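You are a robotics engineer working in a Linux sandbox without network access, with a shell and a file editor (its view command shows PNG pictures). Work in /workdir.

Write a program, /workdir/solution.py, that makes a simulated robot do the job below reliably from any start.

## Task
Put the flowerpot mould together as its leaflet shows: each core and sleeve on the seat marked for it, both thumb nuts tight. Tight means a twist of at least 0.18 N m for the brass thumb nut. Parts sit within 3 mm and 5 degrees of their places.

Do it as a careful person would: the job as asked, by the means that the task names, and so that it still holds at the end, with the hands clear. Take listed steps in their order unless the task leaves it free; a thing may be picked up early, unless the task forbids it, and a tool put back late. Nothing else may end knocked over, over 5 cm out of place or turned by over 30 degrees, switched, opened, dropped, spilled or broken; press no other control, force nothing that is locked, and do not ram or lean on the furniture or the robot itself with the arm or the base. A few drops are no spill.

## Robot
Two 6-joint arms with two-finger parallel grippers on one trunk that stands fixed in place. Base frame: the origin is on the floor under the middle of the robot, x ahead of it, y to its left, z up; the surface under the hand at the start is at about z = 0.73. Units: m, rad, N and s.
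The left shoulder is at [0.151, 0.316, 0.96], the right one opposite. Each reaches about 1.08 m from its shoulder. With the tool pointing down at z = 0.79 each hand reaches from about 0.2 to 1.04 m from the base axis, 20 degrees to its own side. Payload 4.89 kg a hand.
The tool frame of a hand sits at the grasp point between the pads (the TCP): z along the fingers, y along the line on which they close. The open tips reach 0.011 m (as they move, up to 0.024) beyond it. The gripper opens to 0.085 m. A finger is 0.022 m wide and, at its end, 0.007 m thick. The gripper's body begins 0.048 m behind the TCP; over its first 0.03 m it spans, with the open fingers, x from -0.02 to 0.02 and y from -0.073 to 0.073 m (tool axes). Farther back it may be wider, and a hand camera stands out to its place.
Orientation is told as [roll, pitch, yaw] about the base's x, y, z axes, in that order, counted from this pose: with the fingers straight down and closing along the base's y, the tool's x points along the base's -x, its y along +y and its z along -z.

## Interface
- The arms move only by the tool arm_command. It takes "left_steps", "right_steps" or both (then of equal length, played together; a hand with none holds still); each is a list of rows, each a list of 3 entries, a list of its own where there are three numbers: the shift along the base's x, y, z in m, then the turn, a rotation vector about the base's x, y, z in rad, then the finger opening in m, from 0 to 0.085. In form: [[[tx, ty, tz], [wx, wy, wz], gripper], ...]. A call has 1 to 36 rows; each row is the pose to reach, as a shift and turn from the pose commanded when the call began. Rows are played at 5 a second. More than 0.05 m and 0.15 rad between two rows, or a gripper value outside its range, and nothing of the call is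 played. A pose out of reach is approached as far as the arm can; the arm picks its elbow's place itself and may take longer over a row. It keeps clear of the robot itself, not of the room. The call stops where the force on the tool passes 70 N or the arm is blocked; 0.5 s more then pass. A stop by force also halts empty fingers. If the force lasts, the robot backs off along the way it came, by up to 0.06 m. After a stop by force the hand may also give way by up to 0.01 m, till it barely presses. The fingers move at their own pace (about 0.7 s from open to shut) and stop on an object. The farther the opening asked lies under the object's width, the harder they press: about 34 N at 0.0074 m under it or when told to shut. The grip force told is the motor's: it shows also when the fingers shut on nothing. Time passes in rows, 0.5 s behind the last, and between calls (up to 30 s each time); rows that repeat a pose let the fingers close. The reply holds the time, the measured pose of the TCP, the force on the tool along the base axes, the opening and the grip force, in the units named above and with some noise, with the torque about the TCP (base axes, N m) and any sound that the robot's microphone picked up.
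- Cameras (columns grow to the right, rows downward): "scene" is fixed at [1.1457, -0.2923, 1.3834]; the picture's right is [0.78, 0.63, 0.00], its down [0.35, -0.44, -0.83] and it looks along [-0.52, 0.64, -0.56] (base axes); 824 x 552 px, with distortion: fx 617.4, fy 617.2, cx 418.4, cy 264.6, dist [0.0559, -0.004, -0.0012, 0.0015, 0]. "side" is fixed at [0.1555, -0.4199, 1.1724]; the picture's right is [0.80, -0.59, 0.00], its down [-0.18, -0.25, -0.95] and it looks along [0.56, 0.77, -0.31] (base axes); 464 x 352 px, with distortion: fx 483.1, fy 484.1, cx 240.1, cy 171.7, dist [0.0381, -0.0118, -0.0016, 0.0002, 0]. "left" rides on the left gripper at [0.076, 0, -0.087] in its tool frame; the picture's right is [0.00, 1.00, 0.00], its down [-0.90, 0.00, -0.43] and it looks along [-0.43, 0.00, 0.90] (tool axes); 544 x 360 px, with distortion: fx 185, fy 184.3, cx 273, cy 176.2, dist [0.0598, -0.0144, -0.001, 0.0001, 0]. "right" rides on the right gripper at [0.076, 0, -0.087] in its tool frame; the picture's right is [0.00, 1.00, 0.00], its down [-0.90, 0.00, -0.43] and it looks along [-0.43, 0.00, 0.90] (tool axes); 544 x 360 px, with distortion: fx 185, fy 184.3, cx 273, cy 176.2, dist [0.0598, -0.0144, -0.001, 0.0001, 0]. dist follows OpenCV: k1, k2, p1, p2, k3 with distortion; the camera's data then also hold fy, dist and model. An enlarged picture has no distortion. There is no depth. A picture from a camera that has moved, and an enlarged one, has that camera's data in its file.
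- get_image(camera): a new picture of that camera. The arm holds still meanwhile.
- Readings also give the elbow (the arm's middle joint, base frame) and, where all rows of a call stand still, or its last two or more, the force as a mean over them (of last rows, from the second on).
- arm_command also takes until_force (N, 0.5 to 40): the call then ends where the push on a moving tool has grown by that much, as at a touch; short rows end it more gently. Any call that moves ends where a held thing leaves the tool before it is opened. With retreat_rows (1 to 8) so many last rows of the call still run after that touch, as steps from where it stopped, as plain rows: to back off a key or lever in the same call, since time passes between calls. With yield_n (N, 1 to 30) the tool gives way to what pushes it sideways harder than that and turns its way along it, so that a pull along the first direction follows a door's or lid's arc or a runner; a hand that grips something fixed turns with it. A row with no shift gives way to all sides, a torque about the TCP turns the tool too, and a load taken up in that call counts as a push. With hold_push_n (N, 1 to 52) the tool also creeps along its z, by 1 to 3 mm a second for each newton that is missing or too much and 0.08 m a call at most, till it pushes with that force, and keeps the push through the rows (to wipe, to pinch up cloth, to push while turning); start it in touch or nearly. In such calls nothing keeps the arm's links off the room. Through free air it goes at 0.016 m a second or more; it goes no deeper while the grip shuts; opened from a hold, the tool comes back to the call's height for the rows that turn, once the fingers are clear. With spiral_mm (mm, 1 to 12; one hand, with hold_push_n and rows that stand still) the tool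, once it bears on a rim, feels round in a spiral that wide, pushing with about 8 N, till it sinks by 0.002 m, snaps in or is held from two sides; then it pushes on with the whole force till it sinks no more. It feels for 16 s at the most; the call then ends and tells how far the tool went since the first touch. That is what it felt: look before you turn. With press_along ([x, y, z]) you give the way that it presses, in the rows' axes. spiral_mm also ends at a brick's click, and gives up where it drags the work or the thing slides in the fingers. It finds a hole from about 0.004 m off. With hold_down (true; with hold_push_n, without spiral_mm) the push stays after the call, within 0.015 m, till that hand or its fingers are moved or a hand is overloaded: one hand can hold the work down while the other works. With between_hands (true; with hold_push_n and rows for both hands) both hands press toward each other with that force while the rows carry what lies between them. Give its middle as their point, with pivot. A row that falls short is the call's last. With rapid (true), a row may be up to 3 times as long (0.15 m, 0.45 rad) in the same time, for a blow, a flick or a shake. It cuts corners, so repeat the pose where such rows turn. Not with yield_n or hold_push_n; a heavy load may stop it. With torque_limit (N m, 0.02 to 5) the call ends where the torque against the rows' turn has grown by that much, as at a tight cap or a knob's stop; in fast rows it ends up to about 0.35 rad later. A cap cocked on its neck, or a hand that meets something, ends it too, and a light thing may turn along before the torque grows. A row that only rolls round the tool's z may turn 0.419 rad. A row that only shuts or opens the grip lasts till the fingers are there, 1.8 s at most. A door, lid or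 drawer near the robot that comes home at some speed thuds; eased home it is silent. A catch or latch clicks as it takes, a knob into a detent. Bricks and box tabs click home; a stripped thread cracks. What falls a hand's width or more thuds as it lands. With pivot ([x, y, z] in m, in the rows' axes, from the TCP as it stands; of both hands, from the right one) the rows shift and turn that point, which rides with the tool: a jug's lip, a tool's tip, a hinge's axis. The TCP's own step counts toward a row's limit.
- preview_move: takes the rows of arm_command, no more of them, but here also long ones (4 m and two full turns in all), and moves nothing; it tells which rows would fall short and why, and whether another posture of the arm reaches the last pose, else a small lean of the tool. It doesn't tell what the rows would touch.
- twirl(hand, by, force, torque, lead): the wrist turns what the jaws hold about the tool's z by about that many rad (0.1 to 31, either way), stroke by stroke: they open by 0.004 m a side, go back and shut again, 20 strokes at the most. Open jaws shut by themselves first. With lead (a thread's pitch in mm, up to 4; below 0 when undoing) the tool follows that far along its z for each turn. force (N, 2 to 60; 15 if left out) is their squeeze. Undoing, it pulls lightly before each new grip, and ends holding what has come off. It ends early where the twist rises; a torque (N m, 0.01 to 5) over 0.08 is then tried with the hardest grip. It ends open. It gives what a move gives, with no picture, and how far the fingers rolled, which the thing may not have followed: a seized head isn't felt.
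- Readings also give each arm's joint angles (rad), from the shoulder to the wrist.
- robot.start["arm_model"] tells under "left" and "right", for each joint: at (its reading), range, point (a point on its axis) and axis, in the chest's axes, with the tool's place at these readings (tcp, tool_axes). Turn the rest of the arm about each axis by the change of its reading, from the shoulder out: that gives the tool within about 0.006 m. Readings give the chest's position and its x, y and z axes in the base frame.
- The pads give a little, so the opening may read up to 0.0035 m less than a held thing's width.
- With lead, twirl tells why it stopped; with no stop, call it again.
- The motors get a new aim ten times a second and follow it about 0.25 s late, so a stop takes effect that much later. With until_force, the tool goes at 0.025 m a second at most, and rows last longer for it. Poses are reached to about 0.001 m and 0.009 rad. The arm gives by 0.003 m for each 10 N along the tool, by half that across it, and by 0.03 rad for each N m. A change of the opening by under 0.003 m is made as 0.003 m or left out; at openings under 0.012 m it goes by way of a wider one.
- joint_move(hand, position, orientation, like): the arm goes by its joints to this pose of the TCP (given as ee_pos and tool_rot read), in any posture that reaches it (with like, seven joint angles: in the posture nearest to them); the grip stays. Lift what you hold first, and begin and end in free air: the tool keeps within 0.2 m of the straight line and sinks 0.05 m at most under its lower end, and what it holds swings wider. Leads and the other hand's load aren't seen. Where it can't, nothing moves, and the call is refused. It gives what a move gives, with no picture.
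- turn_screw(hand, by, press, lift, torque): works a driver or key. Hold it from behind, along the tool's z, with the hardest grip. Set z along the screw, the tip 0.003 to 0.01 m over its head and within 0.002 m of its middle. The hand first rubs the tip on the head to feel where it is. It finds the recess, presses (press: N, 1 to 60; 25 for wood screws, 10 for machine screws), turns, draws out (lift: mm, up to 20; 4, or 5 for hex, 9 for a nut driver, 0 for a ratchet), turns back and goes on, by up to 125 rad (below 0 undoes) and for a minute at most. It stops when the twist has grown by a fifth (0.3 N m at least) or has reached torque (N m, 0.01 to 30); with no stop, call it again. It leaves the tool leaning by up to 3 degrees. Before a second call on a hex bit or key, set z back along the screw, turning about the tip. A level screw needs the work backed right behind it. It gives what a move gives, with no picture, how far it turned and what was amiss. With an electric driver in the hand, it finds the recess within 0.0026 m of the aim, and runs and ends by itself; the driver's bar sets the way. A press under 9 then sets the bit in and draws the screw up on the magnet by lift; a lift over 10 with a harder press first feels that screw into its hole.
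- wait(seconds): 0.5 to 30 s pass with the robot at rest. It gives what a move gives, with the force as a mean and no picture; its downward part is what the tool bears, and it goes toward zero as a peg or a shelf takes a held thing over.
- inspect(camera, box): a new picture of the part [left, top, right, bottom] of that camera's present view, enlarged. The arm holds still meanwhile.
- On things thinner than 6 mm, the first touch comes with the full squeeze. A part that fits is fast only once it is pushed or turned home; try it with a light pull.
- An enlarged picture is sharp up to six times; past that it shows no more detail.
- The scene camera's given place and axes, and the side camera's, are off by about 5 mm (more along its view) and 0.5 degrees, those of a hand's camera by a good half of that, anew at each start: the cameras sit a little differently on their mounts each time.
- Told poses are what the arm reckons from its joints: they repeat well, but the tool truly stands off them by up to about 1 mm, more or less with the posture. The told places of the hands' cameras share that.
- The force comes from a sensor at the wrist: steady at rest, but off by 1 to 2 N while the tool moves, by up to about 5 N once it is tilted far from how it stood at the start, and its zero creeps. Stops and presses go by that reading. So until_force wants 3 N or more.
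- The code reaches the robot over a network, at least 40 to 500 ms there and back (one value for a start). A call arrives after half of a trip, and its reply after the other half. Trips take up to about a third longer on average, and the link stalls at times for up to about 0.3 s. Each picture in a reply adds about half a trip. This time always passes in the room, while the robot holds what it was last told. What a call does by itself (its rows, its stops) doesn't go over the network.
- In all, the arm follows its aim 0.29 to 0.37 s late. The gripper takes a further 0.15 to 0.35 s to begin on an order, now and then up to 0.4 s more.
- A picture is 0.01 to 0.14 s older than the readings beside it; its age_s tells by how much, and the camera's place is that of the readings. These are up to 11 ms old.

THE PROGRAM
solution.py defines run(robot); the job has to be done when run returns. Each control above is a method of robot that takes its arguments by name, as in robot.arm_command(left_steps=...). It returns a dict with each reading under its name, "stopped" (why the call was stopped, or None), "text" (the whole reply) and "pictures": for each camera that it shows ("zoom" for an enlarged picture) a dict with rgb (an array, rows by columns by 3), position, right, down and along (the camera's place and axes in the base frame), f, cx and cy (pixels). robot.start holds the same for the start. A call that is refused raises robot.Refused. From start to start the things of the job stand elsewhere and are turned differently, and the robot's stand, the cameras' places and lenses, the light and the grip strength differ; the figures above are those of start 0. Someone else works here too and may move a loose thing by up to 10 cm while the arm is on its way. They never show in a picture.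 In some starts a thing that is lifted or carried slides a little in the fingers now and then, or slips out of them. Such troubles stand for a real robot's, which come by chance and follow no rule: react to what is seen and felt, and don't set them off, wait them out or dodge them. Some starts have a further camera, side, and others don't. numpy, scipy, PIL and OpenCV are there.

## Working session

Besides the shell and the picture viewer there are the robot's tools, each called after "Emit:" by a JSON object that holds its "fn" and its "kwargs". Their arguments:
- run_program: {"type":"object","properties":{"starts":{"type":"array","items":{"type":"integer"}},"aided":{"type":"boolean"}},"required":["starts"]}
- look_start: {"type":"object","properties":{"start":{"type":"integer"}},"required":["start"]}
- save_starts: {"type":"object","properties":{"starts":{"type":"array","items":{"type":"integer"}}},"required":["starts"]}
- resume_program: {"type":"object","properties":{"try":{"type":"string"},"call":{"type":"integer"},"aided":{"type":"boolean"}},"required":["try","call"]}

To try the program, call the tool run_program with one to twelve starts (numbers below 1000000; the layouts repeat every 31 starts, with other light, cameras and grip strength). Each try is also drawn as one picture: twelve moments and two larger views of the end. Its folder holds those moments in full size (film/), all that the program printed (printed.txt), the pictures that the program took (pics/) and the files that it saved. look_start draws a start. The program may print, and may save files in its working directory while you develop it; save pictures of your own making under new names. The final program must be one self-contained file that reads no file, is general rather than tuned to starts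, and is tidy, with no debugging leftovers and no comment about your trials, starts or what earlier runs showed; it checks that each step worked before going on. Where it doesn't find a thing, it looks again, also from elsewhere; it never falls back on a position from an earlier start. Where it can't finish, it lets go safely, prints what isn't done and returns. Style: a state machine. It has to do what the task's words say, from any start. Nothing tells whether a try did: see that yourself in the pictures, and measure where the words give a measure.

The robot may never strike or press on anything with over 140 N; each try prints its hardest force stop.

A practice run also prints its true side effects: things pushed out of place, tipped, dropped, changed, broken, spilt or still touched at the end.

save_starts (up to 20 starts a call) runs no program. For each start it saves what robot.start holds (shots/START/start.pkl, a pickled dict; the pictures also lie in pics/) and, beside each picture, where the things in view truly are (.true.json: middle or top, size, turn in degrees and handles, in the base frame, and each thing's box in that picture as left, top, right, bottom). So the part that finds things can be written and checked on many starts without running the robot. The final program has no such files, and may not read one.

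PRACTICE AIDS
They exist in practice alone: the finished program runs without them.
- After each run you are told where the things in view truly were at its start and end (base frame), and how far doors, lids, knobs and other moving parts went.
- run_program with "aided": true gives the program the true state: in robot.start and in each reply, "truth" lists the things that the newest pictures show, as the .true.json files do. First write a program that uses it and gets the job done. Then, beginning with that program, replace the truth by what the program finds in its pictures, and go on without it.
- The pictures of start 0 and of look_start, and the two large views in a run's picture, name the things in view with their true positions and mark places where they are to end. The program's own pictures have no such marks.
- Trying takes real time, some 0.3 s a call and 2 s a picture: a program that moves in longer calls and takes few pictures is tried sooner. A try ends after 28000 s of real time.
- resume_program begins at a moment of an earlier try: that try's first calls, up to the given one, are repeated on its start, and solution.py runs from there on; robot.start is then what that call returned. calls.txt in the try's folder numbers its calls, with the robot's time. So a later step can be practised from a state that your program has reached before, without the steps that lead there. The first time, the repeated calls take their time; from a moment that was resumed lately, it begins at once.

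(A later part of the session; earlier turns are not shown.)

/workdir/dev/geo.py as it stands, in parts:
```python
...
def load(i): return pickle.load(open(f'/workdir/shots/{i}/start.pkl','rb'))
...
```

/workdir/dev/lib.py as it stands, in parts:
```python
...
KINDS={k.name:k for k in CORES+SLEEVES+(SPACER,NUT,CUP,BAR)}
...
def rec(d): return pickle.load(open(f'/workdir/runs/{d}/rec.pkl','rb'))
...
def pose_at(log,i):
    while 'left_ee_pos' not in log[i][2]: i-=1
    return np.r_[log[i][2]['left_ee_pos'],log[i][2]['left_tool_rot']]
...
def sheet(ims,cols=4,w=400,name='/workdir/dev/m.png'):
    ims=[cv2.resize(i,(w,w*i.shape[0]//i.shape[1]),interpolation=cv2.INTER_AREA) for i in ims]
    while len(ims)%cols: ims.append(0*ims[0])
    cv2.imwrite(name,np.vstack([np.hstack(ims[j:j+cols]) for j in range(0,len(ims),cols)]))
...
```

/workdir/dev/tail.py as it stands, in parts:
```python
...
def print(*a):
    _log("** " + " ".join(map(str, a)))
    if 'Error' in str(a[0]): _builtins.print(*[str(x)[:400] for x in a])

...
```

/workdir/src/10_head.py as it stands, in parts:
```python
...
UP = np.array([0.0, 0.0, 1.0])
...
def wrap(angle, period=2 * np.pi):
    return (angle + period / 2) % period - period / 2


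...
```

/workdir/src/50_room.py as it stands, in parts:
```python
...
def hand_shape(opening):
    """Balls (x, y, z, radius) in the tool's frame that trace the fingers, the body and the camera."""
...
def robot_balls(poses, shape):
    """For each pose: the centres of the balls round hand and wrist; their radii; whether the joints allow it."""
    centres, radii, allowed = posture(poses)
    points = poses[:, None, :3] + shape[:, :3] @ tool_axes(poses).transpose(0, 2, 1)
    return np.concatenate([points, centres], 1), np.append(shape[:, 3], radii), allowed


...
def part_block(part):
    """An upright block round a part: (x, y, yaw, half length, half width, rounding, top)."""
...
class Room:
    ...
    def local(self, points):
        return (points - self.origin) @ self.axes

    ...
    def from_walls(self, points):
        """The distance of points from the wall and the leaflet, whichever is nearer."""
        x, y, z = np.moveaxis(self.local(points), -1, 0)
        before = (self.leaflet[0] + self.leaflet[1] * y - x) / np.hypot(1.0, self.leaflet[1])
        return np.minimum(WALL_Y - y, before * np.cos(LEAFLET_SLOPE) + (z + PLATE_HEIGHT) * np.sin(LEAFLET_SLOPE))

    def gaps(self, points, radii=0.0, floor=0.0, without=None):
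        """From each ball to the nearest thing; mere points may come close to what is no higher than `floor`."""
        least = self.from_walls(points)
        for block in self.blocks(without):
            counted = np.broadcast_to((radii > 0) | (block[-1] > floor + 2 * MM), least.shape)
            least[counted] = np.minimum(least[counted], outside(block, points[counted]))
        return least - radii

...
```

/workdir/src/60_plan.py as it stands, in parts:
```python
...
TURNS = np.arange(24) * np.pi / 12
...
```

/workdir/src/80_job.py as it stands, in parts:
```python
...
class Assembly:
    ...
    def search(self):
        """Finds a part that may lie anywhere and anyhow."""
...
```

```bash
cd /workdir/runs; cat > ../dev/odd.sh <<'E'
#!/bin/bash
# odd.sh run : the unusual lines of a log
grep -E '\*\*|stopped|examined|nudge|held\?|aside|> (SEARCH|NUDGE|RETREAT)|Traceback' /workdir/runs/$1/log.txt | grep -v 'not done' | cut -c1-${2:-170}
E
chmod +x ../dev/odd.sh; for s in 56 50; do echo == $s; ../dev/odd.sh 016_start$s | head -60; done
```

```text
== 56
150 #103 ** CARRY: INJECTED drop
152 #104 held? 0 [39.8 94.7 48.9]
155 #106 > SEARCH
167 #113 examined s0.79 [39.8 94.7  2. ] 0 [ 24.8 104.6  -4.3] 107 | err [-1.5 -0.7  0.2] true tilt 107
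167 #113 > NUDGE
167 #113 nudge [ 709.7  492.1  759.2    0.  -400.   524. ] [-19.3   5.2   0.    0.    0.    0. ]
201 #118 > SEARCH
218 #126 examined s0.40 [  6.4 109.6   2. ] 0 [ 19.5 101.6   2.4] 21.43 | err [-6.7 -3.7  6.8] true tilt 107
239 #136 examined s0.87 [ 23.7 104.8   2. ] 0.86 [ 24.7 104.6  -4.2] 106.8 | err [-1.5 -0.7  0.2] true tilt 107
239 #136 > NUDGE
239 #136 nudge [ 709.6  492.1  759.2    0.  -400.   524. ] [-19.3   5.2   0.    0.    0.    0. ]
273 #141 > SEARCH
290 #149 examined s0.81 [  6.5 109.6   2. ] 0 [ 24.8 104.6  -4.7] 106.1 | err [-1.5 -0.7 -0.2] true tilt 107
290 #149 > NUDGE
290 #149 nudge [ 709.7  492.1  759.2    0.  -400.   524. ] [-19.3   5.2   0.    0.    0.    0. ]
322 #154 > SEARCH
339 #162 examined s0.38 [  6.  109.9   2. ] 0 [ 18.4 104.4  -6.4] 19.01 | err [-7.8 -0.9 -1.9] true tilt 107
359 #172 examined s0.66 [ 23.7 104.9   2. ] 0.84 [ 24.7 104.6  -4.6] 107 | err [-1.6 -0.7 -0.2] true tilt 107
359 #172 > NUDGE
359 #172 nudge [ 709.6  492.1  759.2    0.  -400.   524. ] [-19.3   5.2   0.    0.    0.    0. ]
388 #177 > SEARCH
404 #185 examined s0.38 [  6.  109.8   2. ] 0 [ 19.9 102.5  -3.8] 154.6 | err [-6.3 -2.9  0.7] true tilt 107
425 #195 examined s0.81 [ 23.9 105.    2. ] 0.84 [ 24.9 104.6  -4.3] 106.9 | err [-1.4 -0.8  0.1] true tilt 107
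425 #195 > NUDGE
425 #195 nudge [ 709.8  492.1  759.2    0.  -400.   524. ] [-19.3   5.2   0.    0.    0.    0. ]
454 #200 > SEARCH
471 #208 examined s0.36 [  5.5 109.8   2. ] 0 [ 20.1 106.2 -12.2] 28.74 | err [-6.1  0.9 -7.7] true tilt 107
490 #218 examined s0.83 [ 23.6 104.7   2. ] 0.83 [ 24.8 104.7  -4.9] 106.8 | err [-1.5 -0.6 -0.4] true tilt 107
490 #218 > NUDGE
490 #218 nudge [ 709.7  492.2  759.2    0.  -400.   524. ] [-19.3   5.2   0.    0.    0.    0. ]
524 #223 > SEARCH
540 #231 examined s0.40 [  6.  109.3   2. ] 0 [ 19.7 103.8  -9.7] 30.43 | err [-6.6 -1.5 -5.2] true tilt 107
561 #241 examined s0.84 [ 23.7 104.8   2. ] 0.84 [ 24.9 104.8  -4.5] 107.2 | err [-1.4 -0.6 -0. ] true tilt 107
561 #241 > NUDGE
561 #241 nudge [ 709.8  492.3  759.2    0.  -400.   524. ] [-19.3   5.2   0.    0.    0.    0. ]
592 #246 > SEARCH
609 #254 examined s0.38 [  6.  109.5   2. ] 0 [ 20.3 101.3  -4. ] 172.8 | err [-6.  -4.   0.5] true tilt 107
630 #264 examined s0.81 [ 23.9 104.6   2. ] 0.81 [ 24.8 104.6  -4.5] 107 | err [-1.5 -0.7 -0. ] true tilt 107
630 #264 > NUDGE
630 #264 nudge [ 709.7  492.1  759.2    0.  -400.   524. ] [-19.3   5.2   0.    0.    0.    0. ]
659 #269 > SEARCH
676 #277 examined s0.38 [  5.5 109.7   2. ] 0 [ 18.6 104.3  -7.6] 17.94 | err [-7.7 -1.  -3.2] true tilt 107
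696 #287 examined s0.78 [ 23.7 104.6   2. ] 0.83 [ 24.7 104.8  -4.6] 107 | err [-1.5 -0.5 -0.1] true tilt 107
696 #287 > NUDGE
696 #287 nudge [ 711.7  501.2  759.2    0.  -400.  1047.6] [-20.   0.   0.   0.   0.   0.]
729 #292 > SEARCH
748 #301 examined s0.43 [  4.7 104.9   2. ] 0 [ 18.5 101.8  -2.2] 162.4 | err [-6.7 -2.5  2.3] true tilt 107
780 #309 ** GRASP: the small core is not in the hand
783 #311 > SEARCH
802 #320 examined s0.74 [ 18.5 101.4   2. ] 0 [ 16.1 104.4  -4.4] 106.5 | err [-1.2 -0.9  0.1] true tilt 107
802 #320 > NUDGE
802 #320 ** NUDGE: no room to take the small core
828 #322 > SEARCH
847 #331 examined s0.80 [ 16.1 104.4   2. ] 0 [ 16.2 104.5  -4.1] 106.6 | err [-1.  -0.9  0.4] true tilt 107
847 #331 > NUDGE
847 #331 ** NUDGE: no room to take the small core
871 #333 > SEARCH
889 #342 examined s0.77 [ 16.2 104.5   2. ] 0 [ 16.2 104.5  -4.6] 106.7 | err [-1.1 -0.9 -0.2] true tilt 107
889 #342 > NUDGE
889 #342 ** NUDGE: no room to take the small core
== 50
289 #176 ** CARRY: INJECTED drop
291 #177 held? 0 [  0.2 -43.2  62.9]
295 #179 > SEARCH
312 #187 examined s0.05 [  0.2 -43.2  41. ] 0 [-15.  -48.5  13.8] 91.76 | err [-129.8    5.4   10.7] true tilt 180
351 #207 examined s0.81 [117.  -54.1   2. ] 1 [115.8 -54.8   3.4] 179.9 | err [ 1.  -0.8  0.3] true tilt 180
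384 #217 aside [-0.1 -0.2  1.1  3.7  0.8 -2.4] [ -98.  -108.    18.5]
387 #219 > SEARCH
409 #227 examined s0.63 [-100.1 -120.2    2. ] 0 [-103.  -120.1    4.1] 89.93 | err [ 1.2 -1.3  0. ] true tilt 90
464 #250 > SEARCH
483 #258 examined s0.83 [ -1.9 -42.3  41. ] 0 [  2.6 -37.4  20.9] 13.54 | err [ 0.7 -1.6 -0.2] true tilt 14
596 #320 ** CARRY: INJECTED drop
597 #321 held? 0 [ 50.8 -42.1  28.7]
601 #323 > SEARCH
617 #331 examined s0.37 [ 50.8 -42.1   2. ] 0 [ 45.2 -25.1   3.4] 0.1926 | err [ 1.3 -1.2  0.2] true tilt 0
641 #341 examined s0.52 [ 45.7 -24.9   2. ] 0.98 [ 45.3 -25.3   3.4] 0.1574 | err [ 1.4 -1.4  0.3] true tilt 0
666 #353 stopped: stopped in row 11 (left hand): the held thing left the tool
666 #353 ** CARRY: stopped in row 11 (left hand): the held thing left the tool; the commanded pose is now the measured one
667 #354 held? 0 [ 46.4 -92.1  47.4]
671 #356 > SEARCH
688 #364 examined s0.13 [ 46.4 -92.1   2. ] 0 [  53.3 -107.9   12.8] 90.92 | err [-23.5  -7.    9.7] true tilt 0
712 #374 examined s0.58 [  79.6 -102.8    2. ] 0.97 [  77.9 -102.3    3.4] 0.6646 | err [ 1.1 -1.4  0.3] true tilt 0
729 #382 stopped: stopped in row 8 (left hand): the held thing left the tool
729 #382 ** CARRY: stopped in row 8 (left hand): the held thing left the tool; the commanded pose is now the measured one
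731 #383 held? 0 [ -0.1 -78.1  79.4]
734 #385 > SEARCH
752 #393 examined s0.33 [ -0.1 -78.1  66.5] 0 [ 10.7 -87.   37.3] 38.67 | err [  0.8 -13.2  19.2] true tilt 34
778 #405 examined s0.39 [-26.4 -77.3   2. ] 0.74 [-26.3 -74.2   2.2] 89.47 | err [-36.1  -0.3 -15.9] true tilt 34
797 #413 examined s0.86 [ 15.8 -72.    2. ] 0.74 [ 11.1 -74.8  18.4] 33.83 | err [ 1.3 -0.9  0.3] true tilt 34
829 #425 ** GRASP: the spacer is not in the hand
832 #427 > SEARCH
848 #435 examined s0.51 [ 11.1 -74.5  16. ] 0 [ 11.5 -77.9  20.5] 45.09 | err [ 1.7 -4.   2.4] true tilt 33
879 #444 ** GRASP: the spacer is not in the hand
882 #446 > SEARCH
901 #454 examined s0.68 [ 10.9 -76.   16. ] 0 [ 10.5 -75.   18.4] 32.45 | err [ 1.6 -1.1  0.3] true tilt 32
931 #466 ** GRASP: the spacer is not in the hand
934 #468 > SEARCH
951 #476 examined s0.76 [ 10.5 -74.8  16. ] 0 [ 10.4 -74.7  18.3] 32.56 | err [ 1.5 -0.8  0.2] true tilt 32
980 #488 ** GRASP: the spacer is not in the hand
983 #490 > SEARCH
1002 #498 examined s0.79 [  9.8 -74.9  16. ] 0 [ 10.3 -74.6  18.3] 32.52 | err [ 1.5 -0.8  0.2] true tilt 32
1030 #510 ** GRASP: the spacer is not in the hand
1033 #512 > SEARCH
1052 #520 examined s0.82 [  9.7 -75.   16. ] 0 [ 10.2 -74.7  18.6] 32.5 | err [ 1.4 -0.8  0.5] true tilt 32
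1080 #527 ** GRASP: the spacer is not in the hand
1083 #529 > SEARCH
1099 #537 examined s0.79 [ 10.3 -74.6  16. ] 0 [ 10.2 -74.5  18.7] 32.2 | err [ 1.4 -0.6  0.5] true tilt 32
1137 #549 ** GRASP: the spacer is not in the hand
1140 #551 > SEARCH
1158 #559 examined s0.81 [  9.5 -74.7  16. ] 0 [ 10.  -74.4  18.6] 31.68 | err [ 1.1 -0.6  0.4] true tilt 32
1194 #571 ** GRASP: the spacer is not in the hand
1197 #573 > SEARCH
1215 #581 examined s0.67 [ 10.6 -74.2  16. ] 0 [ 10.  -74.5  18.5] 31.86 | err [ 1.2 -0.6  0.4] true tilt 32
1248 #593 ** GRASP: the spacer is not in the hand
1251 #595 > RETREAT
```

```bash
cd /workdir/runs; ../dev/odd.sh 016_start31 | tail -42
```

```text
862 #429 ** CARRY: INJECTED drop
864 #430 held? 0 [ 0.  77.6 69.3]
868 #432 > SEARCH
884 #440 examined s0.00 [ 0.  77.6 66.5] 0 [ 3.6 88.6 65.7] 66.19 | err [73.9 10.7 72. ] true tilt 180
913 #452 examined s0.40 [-67.4  79.2   2. ] 0.83 [-68.8  79.1  -6.2] 179 | err [1.5 1.2 0. ] true tilt 180
946 #466 examined s0.40 [-70.   79.8   2. ] 0.91 [-68.7  79.2  -6.6] 178.8 | err [ 1.6  1.2 -0.3] true tilt 180
1009 #494 examined s0.99 [255.9 233.9   2. ] 0.97 [257.6 235.1  -5.7] 0.1577 | err [1.7 0.5 0.6] true tilt 0
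1101 #526 examined s0.14 [-27.2  36.9   2. ] 0.62 [-32.6  48.5   2. ] 57.77 | err [ 37.7 -29.4   8.3] true tilt 180
1121 #534 examined s0.18 [-27.1  50.8   2. ] 0.58 [-32.9  46.5   2.6] 57.68 | err [ 37.4 -31.4   8.9] true tilt 180
1144 #542 examined s0.15 [-21.8  50.8  66.5] 0.48 [-29.   63.8  66.2] 58.89 | err [ 41.3 -14.1  72.5] true tilt 180
1165 #550 examined s0.00 [-23.5  46.7  48. ] 0.45 [-29.6  38.6  64.8] 54.85 | err [ 40.7 -39.3  71. ] true tilt 180
1257 #587 examined s0.97 [255.7 233.4   2. ] 0.94 [257.5 234.9  -5.2] 0.3653 | err [1.6 0.3 1.1] true tilt 0
1342 #619 examined s0.42 [-70.2  78.5   2. ] 0.65 [-68.7  79.2  -6.7] 178.3 | err [ 1.6  1.2 -0.4] true tilt 180
1375 #630 aside [ 0.2 -0.  -0.4 -2.1  1.8  2.3] [-148.   -46.1   13.4]
1378 #632 > SEARCH
1399 #640 examined s0.74 [-159.8  -60.     2. ] 0 [-157.1  -59.2   -0.4] 90.3 | err [ 1.3  0.8 -0.1] true tilt 90
1430 #654 aside [-0.2 -0.1 -1.9 -4.2 -0.1 -3. ] [-168.7  -90.5   10.5]
1647 #683 > NUDGE
1647 #683 ** NUDGE: no room to take the thumb nut
1656 #687 > NUDGE
1656 #687 ** NUDGE: no room to take the thumb nut
1666 #691 > NUDGE
1666 #691 ** NUDGE: no room to take the thumb nut
1675 #695 > NUDGE
1675 #695 ** NUDGE: no room to take the thumb nut
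1685 #699 > NUDGE
1685 #699 ** NUDGE: no room to take the thumb nut
1694 #703 > NUDGE
1694 #703 ** NUDGE: no room to take the thumb nut
1704 #707 > NUDGE
1704 #707 ** NUDGE: no room to take the thumb nut
1713 #711 > NUDGE
1713 #711 ** NUDGE: no room to take the thumb nut
1722 #715 > NUDGE
1722 #715 ** NUDGE: no room to take the thumb nut
1731 #719 > NUDGE
1731 #719 ** NUDGE: no room to take the thumb nut
1740 #723 > NUDGE
1740 #723 ** NUDGE: no room to take the thumb nut
1750 #727 > NUDGE
1750 #727 ** NUDGE: no room to take the thumb nut
1758 #729 > RETREAT
```

```bash
cd /workdir/runs; sed -n '/#113 nudge/,/#118/p' 016_start56/log.txt | cut -c1-250; sed -n 112,120p 016_start56/calls.txt | cut -c1-200; echo; sed -n '/#679/,/#687/p' 016_start31/log.txt | cut -c1-200; sed -n '/#413 exam/,/#427/p' 016_start50/log.txt | cut -c1-200; cd ../dev; python3 - <<'E'
from lib import *
fs=['016_start56/d113_examined.jpg','016_start50/d413_examined.jpg','016_start50/d454_examined.jpg','016_start31/d452_examined.jpg','016_start50/d331_examined.jpg','016_start50/d393_examined.jpg']
sheet([cv2.imread('/workdir/runs/'+f) for f in fs],3,520)
E
```

```text
167 #113 nudge [ 709.7  492.1  759.2    0.  -400.   524. ] [-19.3   5.2   0.    0.    0.    0. ]
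201 #118 > LOCATE small core
112 167.2 s arm_command
113 167.3 s inspect
114 191.7 s arm_command
115 196.6 s arm_command
116 198.5 s arm_command
117 199.6 s arm_command
118 201.1 s arm_command
119 205.5 s arm_command
120 205.6 s inspect

797 #413 examined s0.86 [ 15.8 -72.    2. ] 0.74 [ 11.1 -74.8  18.4] 33.83 | err [ 1.3 -0.9  0.3] true tilt 34
797 #413 plan [ 0.512  0.277  0.782  0.     0.    -0.924] 0.032 None
808 #415 close s0.89 [-0.2  0.  -0. ] | err [ 1.2 -0.9  0.4] true tilt 34
814 #418 close s0.90 [ 0.4  0.5 -0. ] | err [ 1.3 -0.6  0.4] true tilt 34
827 #424 gripped 0.0205 0.016
829 #425 ** GRASP: the spacer is not in the hand
832 #427 > LOCATE spacer
```

View /workdir/dev/m.png

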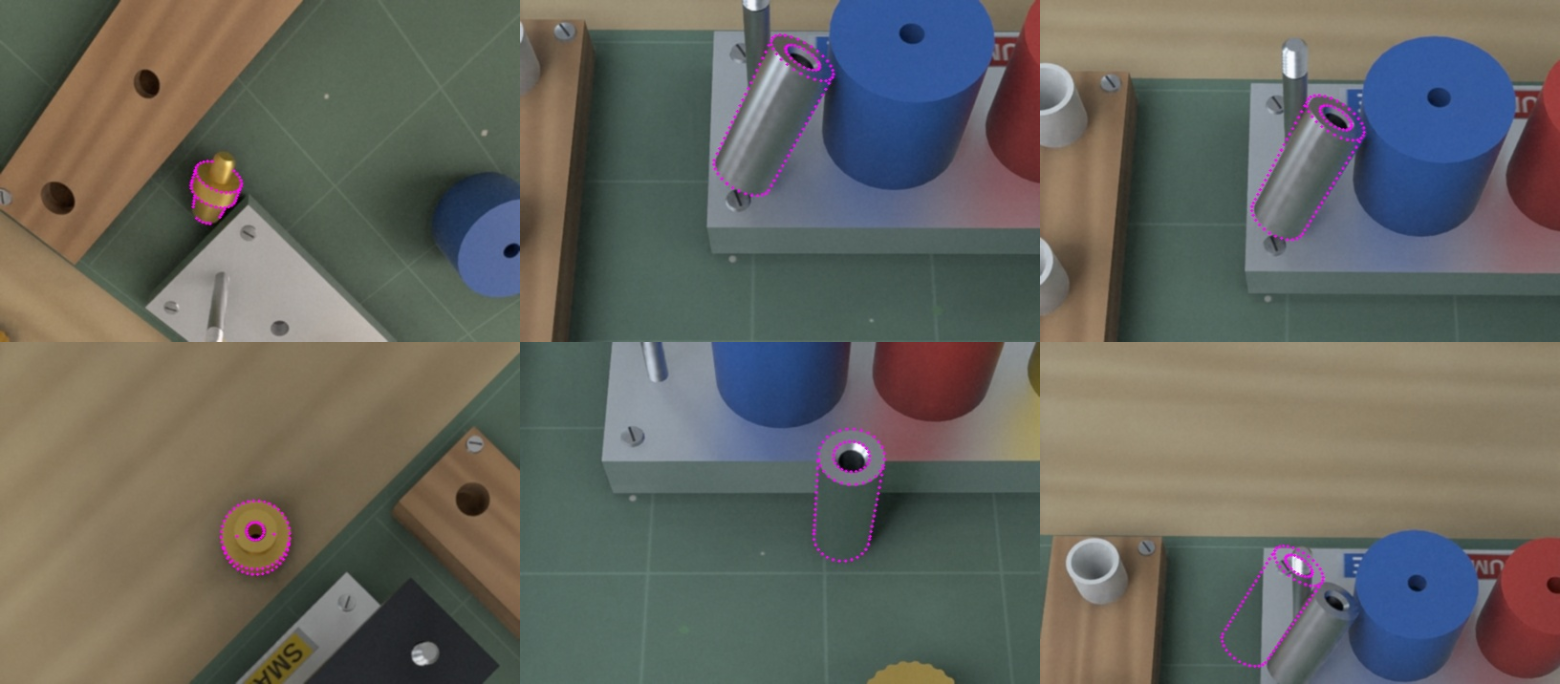

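```bash
cd /workdir/dev; cat >> lib.py <<'E'
import io
def state(run,call,name):
    if 'Step' not in globals(): exec(open('/workdir/src/80_job.py').read(),globals())
    S=pickle.load(open(f'/workdir/runs/{run}/states.pkl','rb'))
    class U(pickle.Unpickler):
        def persistent_load(s,p): return KINDS[p[1]] if p[0]=='k' else globals()[p[1]] if p[0]=='c' else None
    return U(io.BytesIO(S[(call,name)])).load()
E
cat > t17.py <<'E'
from lib import *
np.set_printoptions(precision=3)
log=rec('016_start56')
for k in range(114,119): print(k,pose_at(log,k),log[k][2]['left_opening'],log[k][2]['left_ft_force'],log[k][2]['stopped'])
j,h=state('016_start56',113,'NUDGE'); p=j['part']; print(p.middle,p.axes[:,2],part_block(p))
j,h=state('016_start31',683,'NUDGE'); room,p=j['room'],j['part']; print(room.leaflet,room.local(p.origin),room.from_walls(p.origin),room.origin)
for lean in (0.6,0.7,0.84,0.92,1.0,1.09):
    poses=np.array([np.r_[p.origin+0.028*UP,0,lean,y] for y in wrap(TURNS)]); pts,rad,ok=robot_balls(poses,hand_shape(0.035)); g=room.gaps(pts,rad,0.73,p)
    print(lean,[(round(poses[k,5],2),round(g[k].min()*1000),int(g[k].argmin())-len(rad),int(ok[k])) for k in range(24) if g[k].min()>-0.02])
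E
python3 t17.py | sed 's/np.float64//g'; grep survey ../runs/016_start31/log.txt ../runs/011_start0/log.txt | cut -c1-120
```

```text
114 [ 0.71   0.492  0.819  0.003 -0.402  0.522] 0.0 [1.1, -1.1, -0.7] None
115 [ 0.71   0.492  0.759  0.004 -0.401  0.524] 0.0 [0.5, -1.6, -0.8] None
116 [ 0.691  0.497  0.759  0.004 -0.401  0.524] 0.0 [1.0, -1.7, -1.3] None
117 [ 0.694  0.497  0.759  0.004 -0.401  0.524] 0.0 [1.1, -1.2, -1.5] None
118 [ 0.694  0.496  0.819  0.004 -0.401  0.524] 0.0 [1.2, -1.5, -1.7] None
[0.672 0.509 0.739] [-0.877 -0.381 -0.292] ((0.6715219546273898), (0.5093037966023656), (-2.7312898990661814), (0.013388810046838596), (0.00636979766442985), (0.002630202335570152), (0.7487407566366417))
((0.26800000000000007), (2.7755575615628914e-16)) [ 0.258  0.236 -0.014] 0.008492261289938761 [0.699 0.306 0.743]
0.6 [((-1.57), -17, -1, 1)]
0.7 [((-2.09), -18, -1, 1), ((-1.83), -14, -138, 1), ((-1.57), -17, -90, 1)]
0.84 [((-2.09), -13, -138, 1), ((-1.83), -14, -138, 1), ((-1.57), -18, -90, 1)]
0.92 [((-2.36), -19, -1, 1), ((-2.09), -13, -138, 1), ((-1.83), -14, -138, 1), ((-1.57), -20, -18, 1)]
1.0 [((-2.09), -13, -138, 1), ((-1.83), -14, -138, 1)]
1.09 [((-2.09), -14, -138, 1), ((-1.83), -15, -90, 1)]
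../runs/016_start31/log.txt:65 #44 survey (np.float64(0.26800000000000007), np.float64(2.7755575615628914e-16)) [('clamp
../runs/011_start0/log.txt:57 #48 survey [('clamp bar', [859.0, 396.0], 0.83), ('small core', [736.0, 450.0], 0.75), ('m
```

```bash
cd /workdir/runs; for s in 31 34 36 50 51 53 56 59; do echo "$s natural $(grep -c '\*\* .*left the tool' 016_start$s/log.txt) injected $(grep -c INJECTED 016_start$s/log.txt) other: $(grep '\*\*' 016_start$s/log.txt | grep -vE 'left the tool|INJECTED|not done' | cut -d' ' -f4- | sort | uniq -c | tr '\n' ';' | cut -c1-300)"; done; for s in 34 36 51 53 59; do echo == $s; ../dev/odd.sh 016_start$s 125 | grep -vE 'SEARCH|held\?|stopped: stopped'| sed 's/stopped in row.*tool.*/NATURAL/'; done; grep -h -A12 '"mould leaflet"' ../shots/{0,1,2}/pics/000_scene.true.json | tr -d ' \n' | cut -c1-600
```

```text
31 natural 0 injected 3 other:      12 NUDGE: no room to take the thumb nut;
34 natural 0 injected 5 other: 
36 natural 2 injected 4 other: 
50 natural 2 injected 2 other:       9 GRASP: the spacer is not in the hand;
51 natural 0 injected 3 other: 
53 natural 0 injected 3 other: 
56 natural 0 injected 1 other:       1 GRASP: the small core is not in the hand;      6 NUDGE: no room to take the small core;
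59 natural 1 injected 1 other:       1 CARRY: the spacer has shifted in the fingers;      1 GRASP: the thumb nut is not where it was;
== 34
197 #103 ** CARRY: INJECTED drop
221 #114 examined s0.14 [14.3 43.9 16. ] 0 [18.7 28.6 45.9] 148.4 | err [-51.3   7.4  50.7] true tilt 107
249 #124 examined s0.78 [66.3 23.  16. ] 0.93 [69.6 22.2 -4.9] 106.5 | err [-0.4  0.9 -0. ] true tilt 107
275 #133 aside [ 0.1  0.2 -0.  -4.   4.1 -3. ] [179.9  41.   15.7]
298 #143 examined s0.90 [180.2  40.2   2. ] 0 [181.1  39.9  -4.6] 106.6 | err [0.2 0.6 0.2] true tilt 107
340 #158 aside [ 0.2  0.  -0.2 -2.1  1.2  3.6] [184.7  10.7  13.1]
360 #168 examined s0.82 [200.1  20.    2. ] 0 [200.4  20.7   0.1] 0.8196 | err [ 0.4  0.3 -0.1] true tilt 0
518 #252 ** CARRY: INJECTED drop
525 #255 aside [ 0.3 -0.   4.7  2.   0.  -0. ] [100.1 -60.2  29.2]
547 #265 examined s0.98 [100.4 -60.    2. ] 0 [ 95.8 -64.3   3.2] 0.23 | err [-0.2  1.4  0. ] true tilt 0
751 #370 aside [ -0.   -0.1   0.1  -0.  -10.    1. ] [180.   52.8  14.3]
782 #389 ** CARRY: INJECTED drop
806 #400 examined s0.21 [132.6  28.8   2. ] 0 [145.7  35.4  11.4] 91.64 | err [-16.3  -2.   18.2] true tilt 0
832 #410 examined s0.77 [161.7  37.8   2. ] 1 [162.2  37.9  -6.6] 0.7482 | err [0.3 0.5 0.2] true tilt 0
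1062 #453 aside [-0.2  0.8 -0.1 -0.   0.  -0. ] [-98.5  93.6  14. ]
1092 #470 ** CARRY: INJECTED drop
1116 #481 examined s0.00 [-70.2  -2.4   2. ] 0 [-58.3   2.7  13. ] 83.67 | err [ 25.7 -42.5  19.8] true tilt 0
1145 #491 examined s0.83 [-84.6  45.6   2. ] 1 [-84.2  46.5  -6.7] 0.1311 | err [-0.1  1.3  0.1] true tilt 0
1405 #550 ** CARRY: INJECTED drop
1429 #561 examined s0.21 [ 0.3  0.1 60. ] 0 [ 8.9  4.  60.4] 61.34 | err [  8.9 -38.3  13.2] true tilt 0
1455 #571 examined s0.75 [-0.3 41.5 60. ] 0.92 [ 0.  43.1 55.9] 179.6 | err [0.1 0.9 8.7] true tilt 0
1481 #581 examined s0.70 [-0.5 43.1 48. ] 1 [-0.  43.1 55.7] 179.3 | err [-0.   0.9  8.5] true tilt 0
1503 #589 examined s0.67 [-0.1 42.6 48. ] 0.9 [-0.1 43.3 55.7] 179.6 | err [-0.1  1.   8.5] true tilt 0
1539 #605 examined s0.82 [ 93.7 -28.6   2. ] 1 [ 93.3 -28.2  -5.4] 89.91 | err [0.3 0.5 0.4] true tilt 90
1570 #618 aside [-0.4  0.1 -0.1  0.   0.5 -3.7] [103.2 -43.1  14.5]
1593 #628 examined s0.78 [ 99.6 -39.9   2. ] 0 [100.3 -39.2  -5.4] 90.36 | err [0.2 0.5 0.5] true tilt 90
1688 #679 > RETREAT
== 36
86 #60 ** CARRY: INJECTED drop
107 #71 examined s0.21 [69.8 59.   2. ] 0 [85.3 75.3  6.1] 110.3 | err [-11.9 -13.4   6.7] true tilt 106
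130 #81 examined s0.69 [95.5 88.7  2. ] 0.94 [95.7 88.9 -1.1] 106.2 | err [-1.5  0.2 -0.6] true tilt 106
160 #95 aside [ 0.3 -0.  -0.2 -4.  -6.  -0.5] [79.9 79.5 19.1]
182 #105 examined s0.62 [80.4 80.   2. ] 0 [79.5 80.4 -1.6] 105.6 | err [-0.6  0.7 -1.1] true tilt 106
213 #119 aside [ 0.4 -0.1 -0.3 -6.4  4.6 -8.9] [ 179.9 -143.7   10.8]
233 #129 examined s0.75 [ 180.4 -160.1    2. ] 0 [ 180.3 -159.1    2.9] 0.1039 | err [-0.6  0.3 -1.6] true tilt 0
292 #163 ** CARRY: INJECTED drop
312 #174 examined s0.00 [47.6  0.9  2. ] 0 [ 41.3 -14.5  23.7] 162.6 | err [-12.8  44.7  25.2] true tilt 107
335 #184 examined s0.79 [ 53.6 -57.8   2. ] 0.91 [ 53.5 -58.8  -3. ] 106.1 | err [-0.5  0.4 -1.4] true tilt 107
376 #198 aside [ 0.7 -0.5  0.3  1.6 -2.   3.2] [-119.  -164.4   20.5]
396 #208 examined s0.77 [-119.4 -160.4    2. ] 0 [-122.2 -160.4   -2.9] 106.9 | err [-1.2  0.8 -1.3] true tilt 107
425 #222 aside [-0.2  0.6  1.3 -3.5  2.2 -2.6] [-119.1 -156.4   13.3]
446 #232 examined s0.82 [-120.1 -139.4    2. ] 0 [-119.8 -139.     2.1] 0.2131 | err [-0.8  0.1 -0.3] true tilt 0
497 #261 ** CARRY: NATURAL
518 #272 examined s0.66 [-0.3 43.1 16. ] 0 [-0.1 43.   5.9] 0.2439 | err [-1.2  0.2 -0.5] true tilt 0
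695 #372 ** CARRY: NATURAL
716 #383 examined s0.35 [  29.4 -153.    29. ] 0 [  15.5 -147.7   30.8] 15.02 | err [-1.4 50.5 36.4] true tilt 90
737 #393 examined s0.38 [  86.6 -149.1   29. ] 0.86 [  96.1 -157.1    2.7] 42.5 | err [79.2 41.2  8.2] true tilt 90
756 #401 examined s0.38 [-12.7 -88.3  29. ] 0.71 [-10.4 -83.1  27.6] 2.578 | err [-27.4 115.1  33.1] true tilt 90
777 #411 examined s0.68 [  15.3 -196.2    2. ] 0.89 [  15.3 -197.9   -6.4] 90.03 | err [-1.5  0.4 -0.8] true tilt 90
814 #425 aside [ 0.3  0.2  0.6 -4.   3.  -2. ] [ -99.7 -200.7   12.1]
832 #435 examined s0.75 [ -99.7 -199.8    2. ] 0 [ -99.4 -199.9   -5.7] 90.14 | err [-1.3  0.2 -0.2] true tilt 90
935 #487 ** CARRY: INJECTED drop
956 #498 examined s0.32 [64.3 22.1  2. ] 0 [61.8 28.4 32.4] 8.748 | err [-31.3   0.7  40. ] true tilt 0
978 #508 examined s0.90 [91.7 27.7  2. ] 0.97 [92.4 27.6 -9.3] 1.298 | err [-0.7 -0.1 -1.7] true tilt 0
1048 #549 aside [-0.   0.4 -0.  -0.  -0.  -0. ] [179.3  53.5  13.7]
1070 #564 ** CARRY: INJECTED drop
1092 #575 examined s0.15 [89.4 69.1  2. ] 0 [106.3  59.2   6.8] 108.6 | err [-21.8  -6.5  12.4] true tilt 0
1116 #585 examined s0.62 [127.2  65.7   2. ] 1 [127.   65.4  -5.8] 0.9638 | err [-1.1 -0.2 -0.3] true tilt 0
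1331 #630 aside [ 0.2  0.1 -0.2 -0.  -0.  -0. ] [99.1 51.9 13.4]
1643 #737 > RETREAT
== 51
298 #167 ** CARRY: INJECTED drop
322 #178 examined s0.03 [ -0.3 -42.9  41. ] 0 [ -6.5 -32.7   8.4] 88.04 | err [66.5 39.   5.8] true tilt 180
353 #192 examined s0.86 [-71.9 -72.    2. ] 0.85 [-71.7 -72.1   2.9] 179.9 | err [ 1.3 -0.5  0.3] true tilt 180
390 #206 aside [ 0.   0.4 -0.7  0.5  4.8 -1.2] [-114.7  -68.6   17.7]
414 #216 examined s0.80 [-120.   -79.5    2. ] 0 [-119.9  -79.8    3.9] 89.97 | err [ 1.1 -0.2  0.3] true tilt 90
496 #254 ** CARRY: INJECTED drop
519 #265 examined s0.71 [109.1 -79.    2. ] 0 [114.2 -90.   -7. ] 90.36 | err [ 1.2 -0.2  0.4] true tilt 90
547 #275 aside [0.1 0.  2.2 0.5 0.5 3.1] [ 176.  -121.    17.7]
699 #358 ** CARRY: INJECTED drop
724 #369 examined s0.27 [-32.3  62.8  16. ] 0 [-31.4  46.6  39.9] 90.42 | err [79.5  0.2 47.3] true tilt 180
762 #385 examined s0.48 [-110.3   46.4    2. ] 0.89 [-109.9   45.9   -7.5] 179.3 | err [ 1.  -0.6 -0.1] true tilt 180
794 #396 aside [-0.1 -0.1  0.9  4.5  0.8  0.8] [-160.9  -42.2   13.6]
818 #406 examined s0.73 [-160.   -60.1    2. ] 0 [-159.   -60.6   -1.4] 90.3 | err [ 1.  -0.1 -0. ] true tilt 90
852 #420 aside [ 0.2 -0.1 -0.7 -7.4 -2.1 -6.4] [-148.5  -69.3   11.4]
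1405 #568 > RETREAT
== 53
111 #61 ** CARRY: INJECTED drop
137 #72 examined s0.25 [-76.2  29.4   2. ] 0 [-74.   42.   10.3] 162.8 | err [  2.4 -16.8   6.9] true tilt 0
165 #82 examined s0.75 [-76.   60.2   2. ] 0.9 [-76.   60.2   3.3] 0.0233 | err [ 0.3  1.4 -0.1] true tilt 0
237 #116 ** CARRY: INJECTED drop
262 #127 examined s0.20 [36.2 58.1  2. ] 0 [42.3 68.4 25.5] 9.448 | err [-34.4   4.7  28.2] true tilt 107
292 #137 examined s0.76 [76.9 64.5  2. ] 0.87 [77.4 64.4 -3.3] 106.3 | err [ 0.8  0.8 -0.7] true tilt 107
335 #152 aside [ 0.5  0.1 -0.7 -2.2  1.6 -4.5] [169.4  22.4  13.3]
357 #162 examined s0.78 [180.6  40.    2. ] 0 [179.7  41.1   1.7] 0.8653 | err [0.  1.6 0.3] true tilt 0
478 #226 ** CARRY: INJECTED drop
498 #237 examined s0.01 [109.9 142.1   2. ] 0 [ 94.5 144.8  -1.6] 59.27 | err [-26.2 -33.8  -5. ] true tilt 0
519 #247 examined s0.87 [120.7 180.5   2. ] 0.85 [121.  179.9   3.2] 0.1238 | err [ 0.2  1.4 -0.2] true tilt 0
825 #400 aside [ 0.1 -0.5 -0.   2.   0.  -2. ] [-121.1   73.5   13.9]
1080 #455 aside [ 0.7  0.3 -0.1  0.   0.   0. ] [161.4  55.5  13.9]
1441 #568 > RETREAT
== 59
286 #189 ** CARRY: NATURAL
306 #200 examined s0.00 [ 63.2 -27.5   2. ] 0 [ 74.4 -22.8 -10.7] 90.66 | err [ 4.9 34.8 -4.3] true tilt 90
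327 #210 examined s0.67 [ 67.6 -55.1   2. ] 0.72 [ 70.2 -57.6  -6.3] 90.07 | err [ 0.6 -0.   0.2] true tilt 90
354 #221 aside [ 0.5 -0.3  1.2 -5.9 -2.6 -1.5] [ 186.9 -157.5   21.9]
381 #236 ** CARRY: the spacer has shifted in the fingers
388 #239 aside [-0.  -0.5  3.9  4.   1.  -1.6] [101.  -19.9  30. ]
407 #249 examined s0.54 [ 99.9 -20.5   2. ] 0 [101.6 -20.7   3.4] 0.1998 | err [ 0.1 -0.1 -0.2] true tilt 178
474 #287 ** CARRY: INJECTED drop
496 #298 examined s0.37 [-10.6 -67.   16. ] 0 [-26.1 -68.7   1.5] 89.83 | err [ 37.4 -29.    7.9] true tilt 90
518 #308 examined s0.76 [-59.9 -38.6  16. ] 0.92 [-62.3 -38.6  -6.4] 90.07 | err [ 1.2  1.  -0. ] true tilt 90
547 #318 aside [ 0.3  0.1 -0.1  0.  -3.2  5. ] [-101.   -39.9   13.1]
567 #328 examined s0.78 [-99.7 -39.9   2. ] 0 [-100.   -38.8   -6.1] 90.02 | err [0.4 0.9 0.3] true tilt 90
684 #395 ** GRASP: the thumb nut is not where it was
1214 #543 > RETREAT
```

```bash
cd /workdir/dev; cat > t18.py <<'E'
from lib import *
import re
out=[]
for d in sorted(glob.glob('/workdir/runs/01[1-6]_*')):
    run=d.split('/')[-1]
    try: log=rec(run)
    except Exception: continue
    for n,kw,r in log:
        T=r.get('truth'); T=T['things'] if isinstance(T,dict) else T
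        t=[t for t in T or [] if 'leaflet' in t['name']]
        if t:
            sv=re.search(r'survey \((.*?)\) \[',open(d+'/log.txt').read()); cal=re.search(r'calibrated \[.*?\] \[(.*?)\]',open(d+'/log.txt').read())
            o=np.array(cal.group(1).split(),float)
            print(run,{k:v for k,v in t[0].items() if k in('size','yaw','tilt')},((t[0]['centre']-o[:3])*1000).round(),sv and re.sub('np.float64','',sv.group(1))[:40]); break
    del log
E
python3 t18.py; ls ../runs/016_start31/pics | sed -n 10,16p; grep -n "survey\|calibrated" ../runs/016_start31/log.txt | cut -c1-60;  sed -n 17,24p ../runs/016_start31/calls.txt
```

```text
013_start13 {'size': [0.42, 0.193, 0.265], 'yaw': -91.0, 'tilt': 0} [382.  -7. 119.] (0.2880000000000001), (0.020000000000000
013_start2 {'size': [0.42, 0.193, 0.265], 'yaw': -90.0, 'tilt': 0} [387. -11. 119.] (0.2940000000000001), (2.775557561562891
016_start31 {'size': [0.42, 0.193, 0.265], 'yaw': -90.0, 'tilt': 0} [359. -29. 120.] (0.26800000000000007), (2.77555756156289
016_start34 {'size': [0.42, 0.193, 0.265], 'yaw': -88.0, 'tilt': 0} [367.  -6. 119.] (0.2720000000000001), (-0.01999999999999
016_start36 {'size': [0.42, 0.193, 0.265], 'yaw': -92.0, 'tilt': 0} [351.   0. 120.] (0.25600000000000006), (0.04000000000000
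016_start50 {'size': [0.42, 0.193, 0.265], 'yaw': -94.0, 'tilt': 0} [368.   9. 119.] (0.2740000000000001), (0.060000000000000
016_start51 {'size': [0.42, 0.193, 0.265], 'yaw': -87.0, 'tilt': 0} [369. -44. 119.] (0.2740000000000001), (-0.03999999999999
016_start53 {'size': [0.42, 0.193, 0.265], 'yaw': -91.0, 'tilt': 0} [359.  14. 119.] (0.26400000000000007), (0.02000000000000
016_start56 {'size': [0.42, 0.193, 0.265], 'yaw': -87.0, 'tilt': 0} [357.   3. 120.] (0.26200000000000007), (-0.0599999999999
016_start59 {'size': [0.42, 0.193, 0.265], 'yaw': -88.0, 'tilt': 0} [371.  15. 120.] (0.2780000000000001), (-0.03999999999999
004_zoom.png
006_zoom.json
006_zoom.png
009_zoom.json
009_zoom.png
011_zoom.json
011_zoom.png
1:31 #17 calibrated [ 0.336 -0.24  -2.395 -7.583  1.886  2.5
2:65 #44 survey (np.float64(0.26800000000000007), np.float64
17 31.3 s inspect
18 34.2 s arm_command
19 34.5 s inspect
20 41.8 s arm_command
21 44.5 s arm_command
22 44.8 s inspect
23 46.1 s inspect
24 46.6 s inspect
```

```bash
cd /workdir/dev; python3 - <<'E'
from lib import *
ims=[]
for run in ('016_start31','016_start51','016_start56'):
    log=rec(run); ims.append(log[19][2]['pictures']['zoom']['rgb'][:,:,::-1]); ims.append(cv2.resize(log[0][2]['pictures']['scene']['rgb'][:,:,::-1],ims[-1].shape[1::-1]))
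sheet(ims[::2]+ims[1::2],3,540)
E
```

```text
(no output)
```

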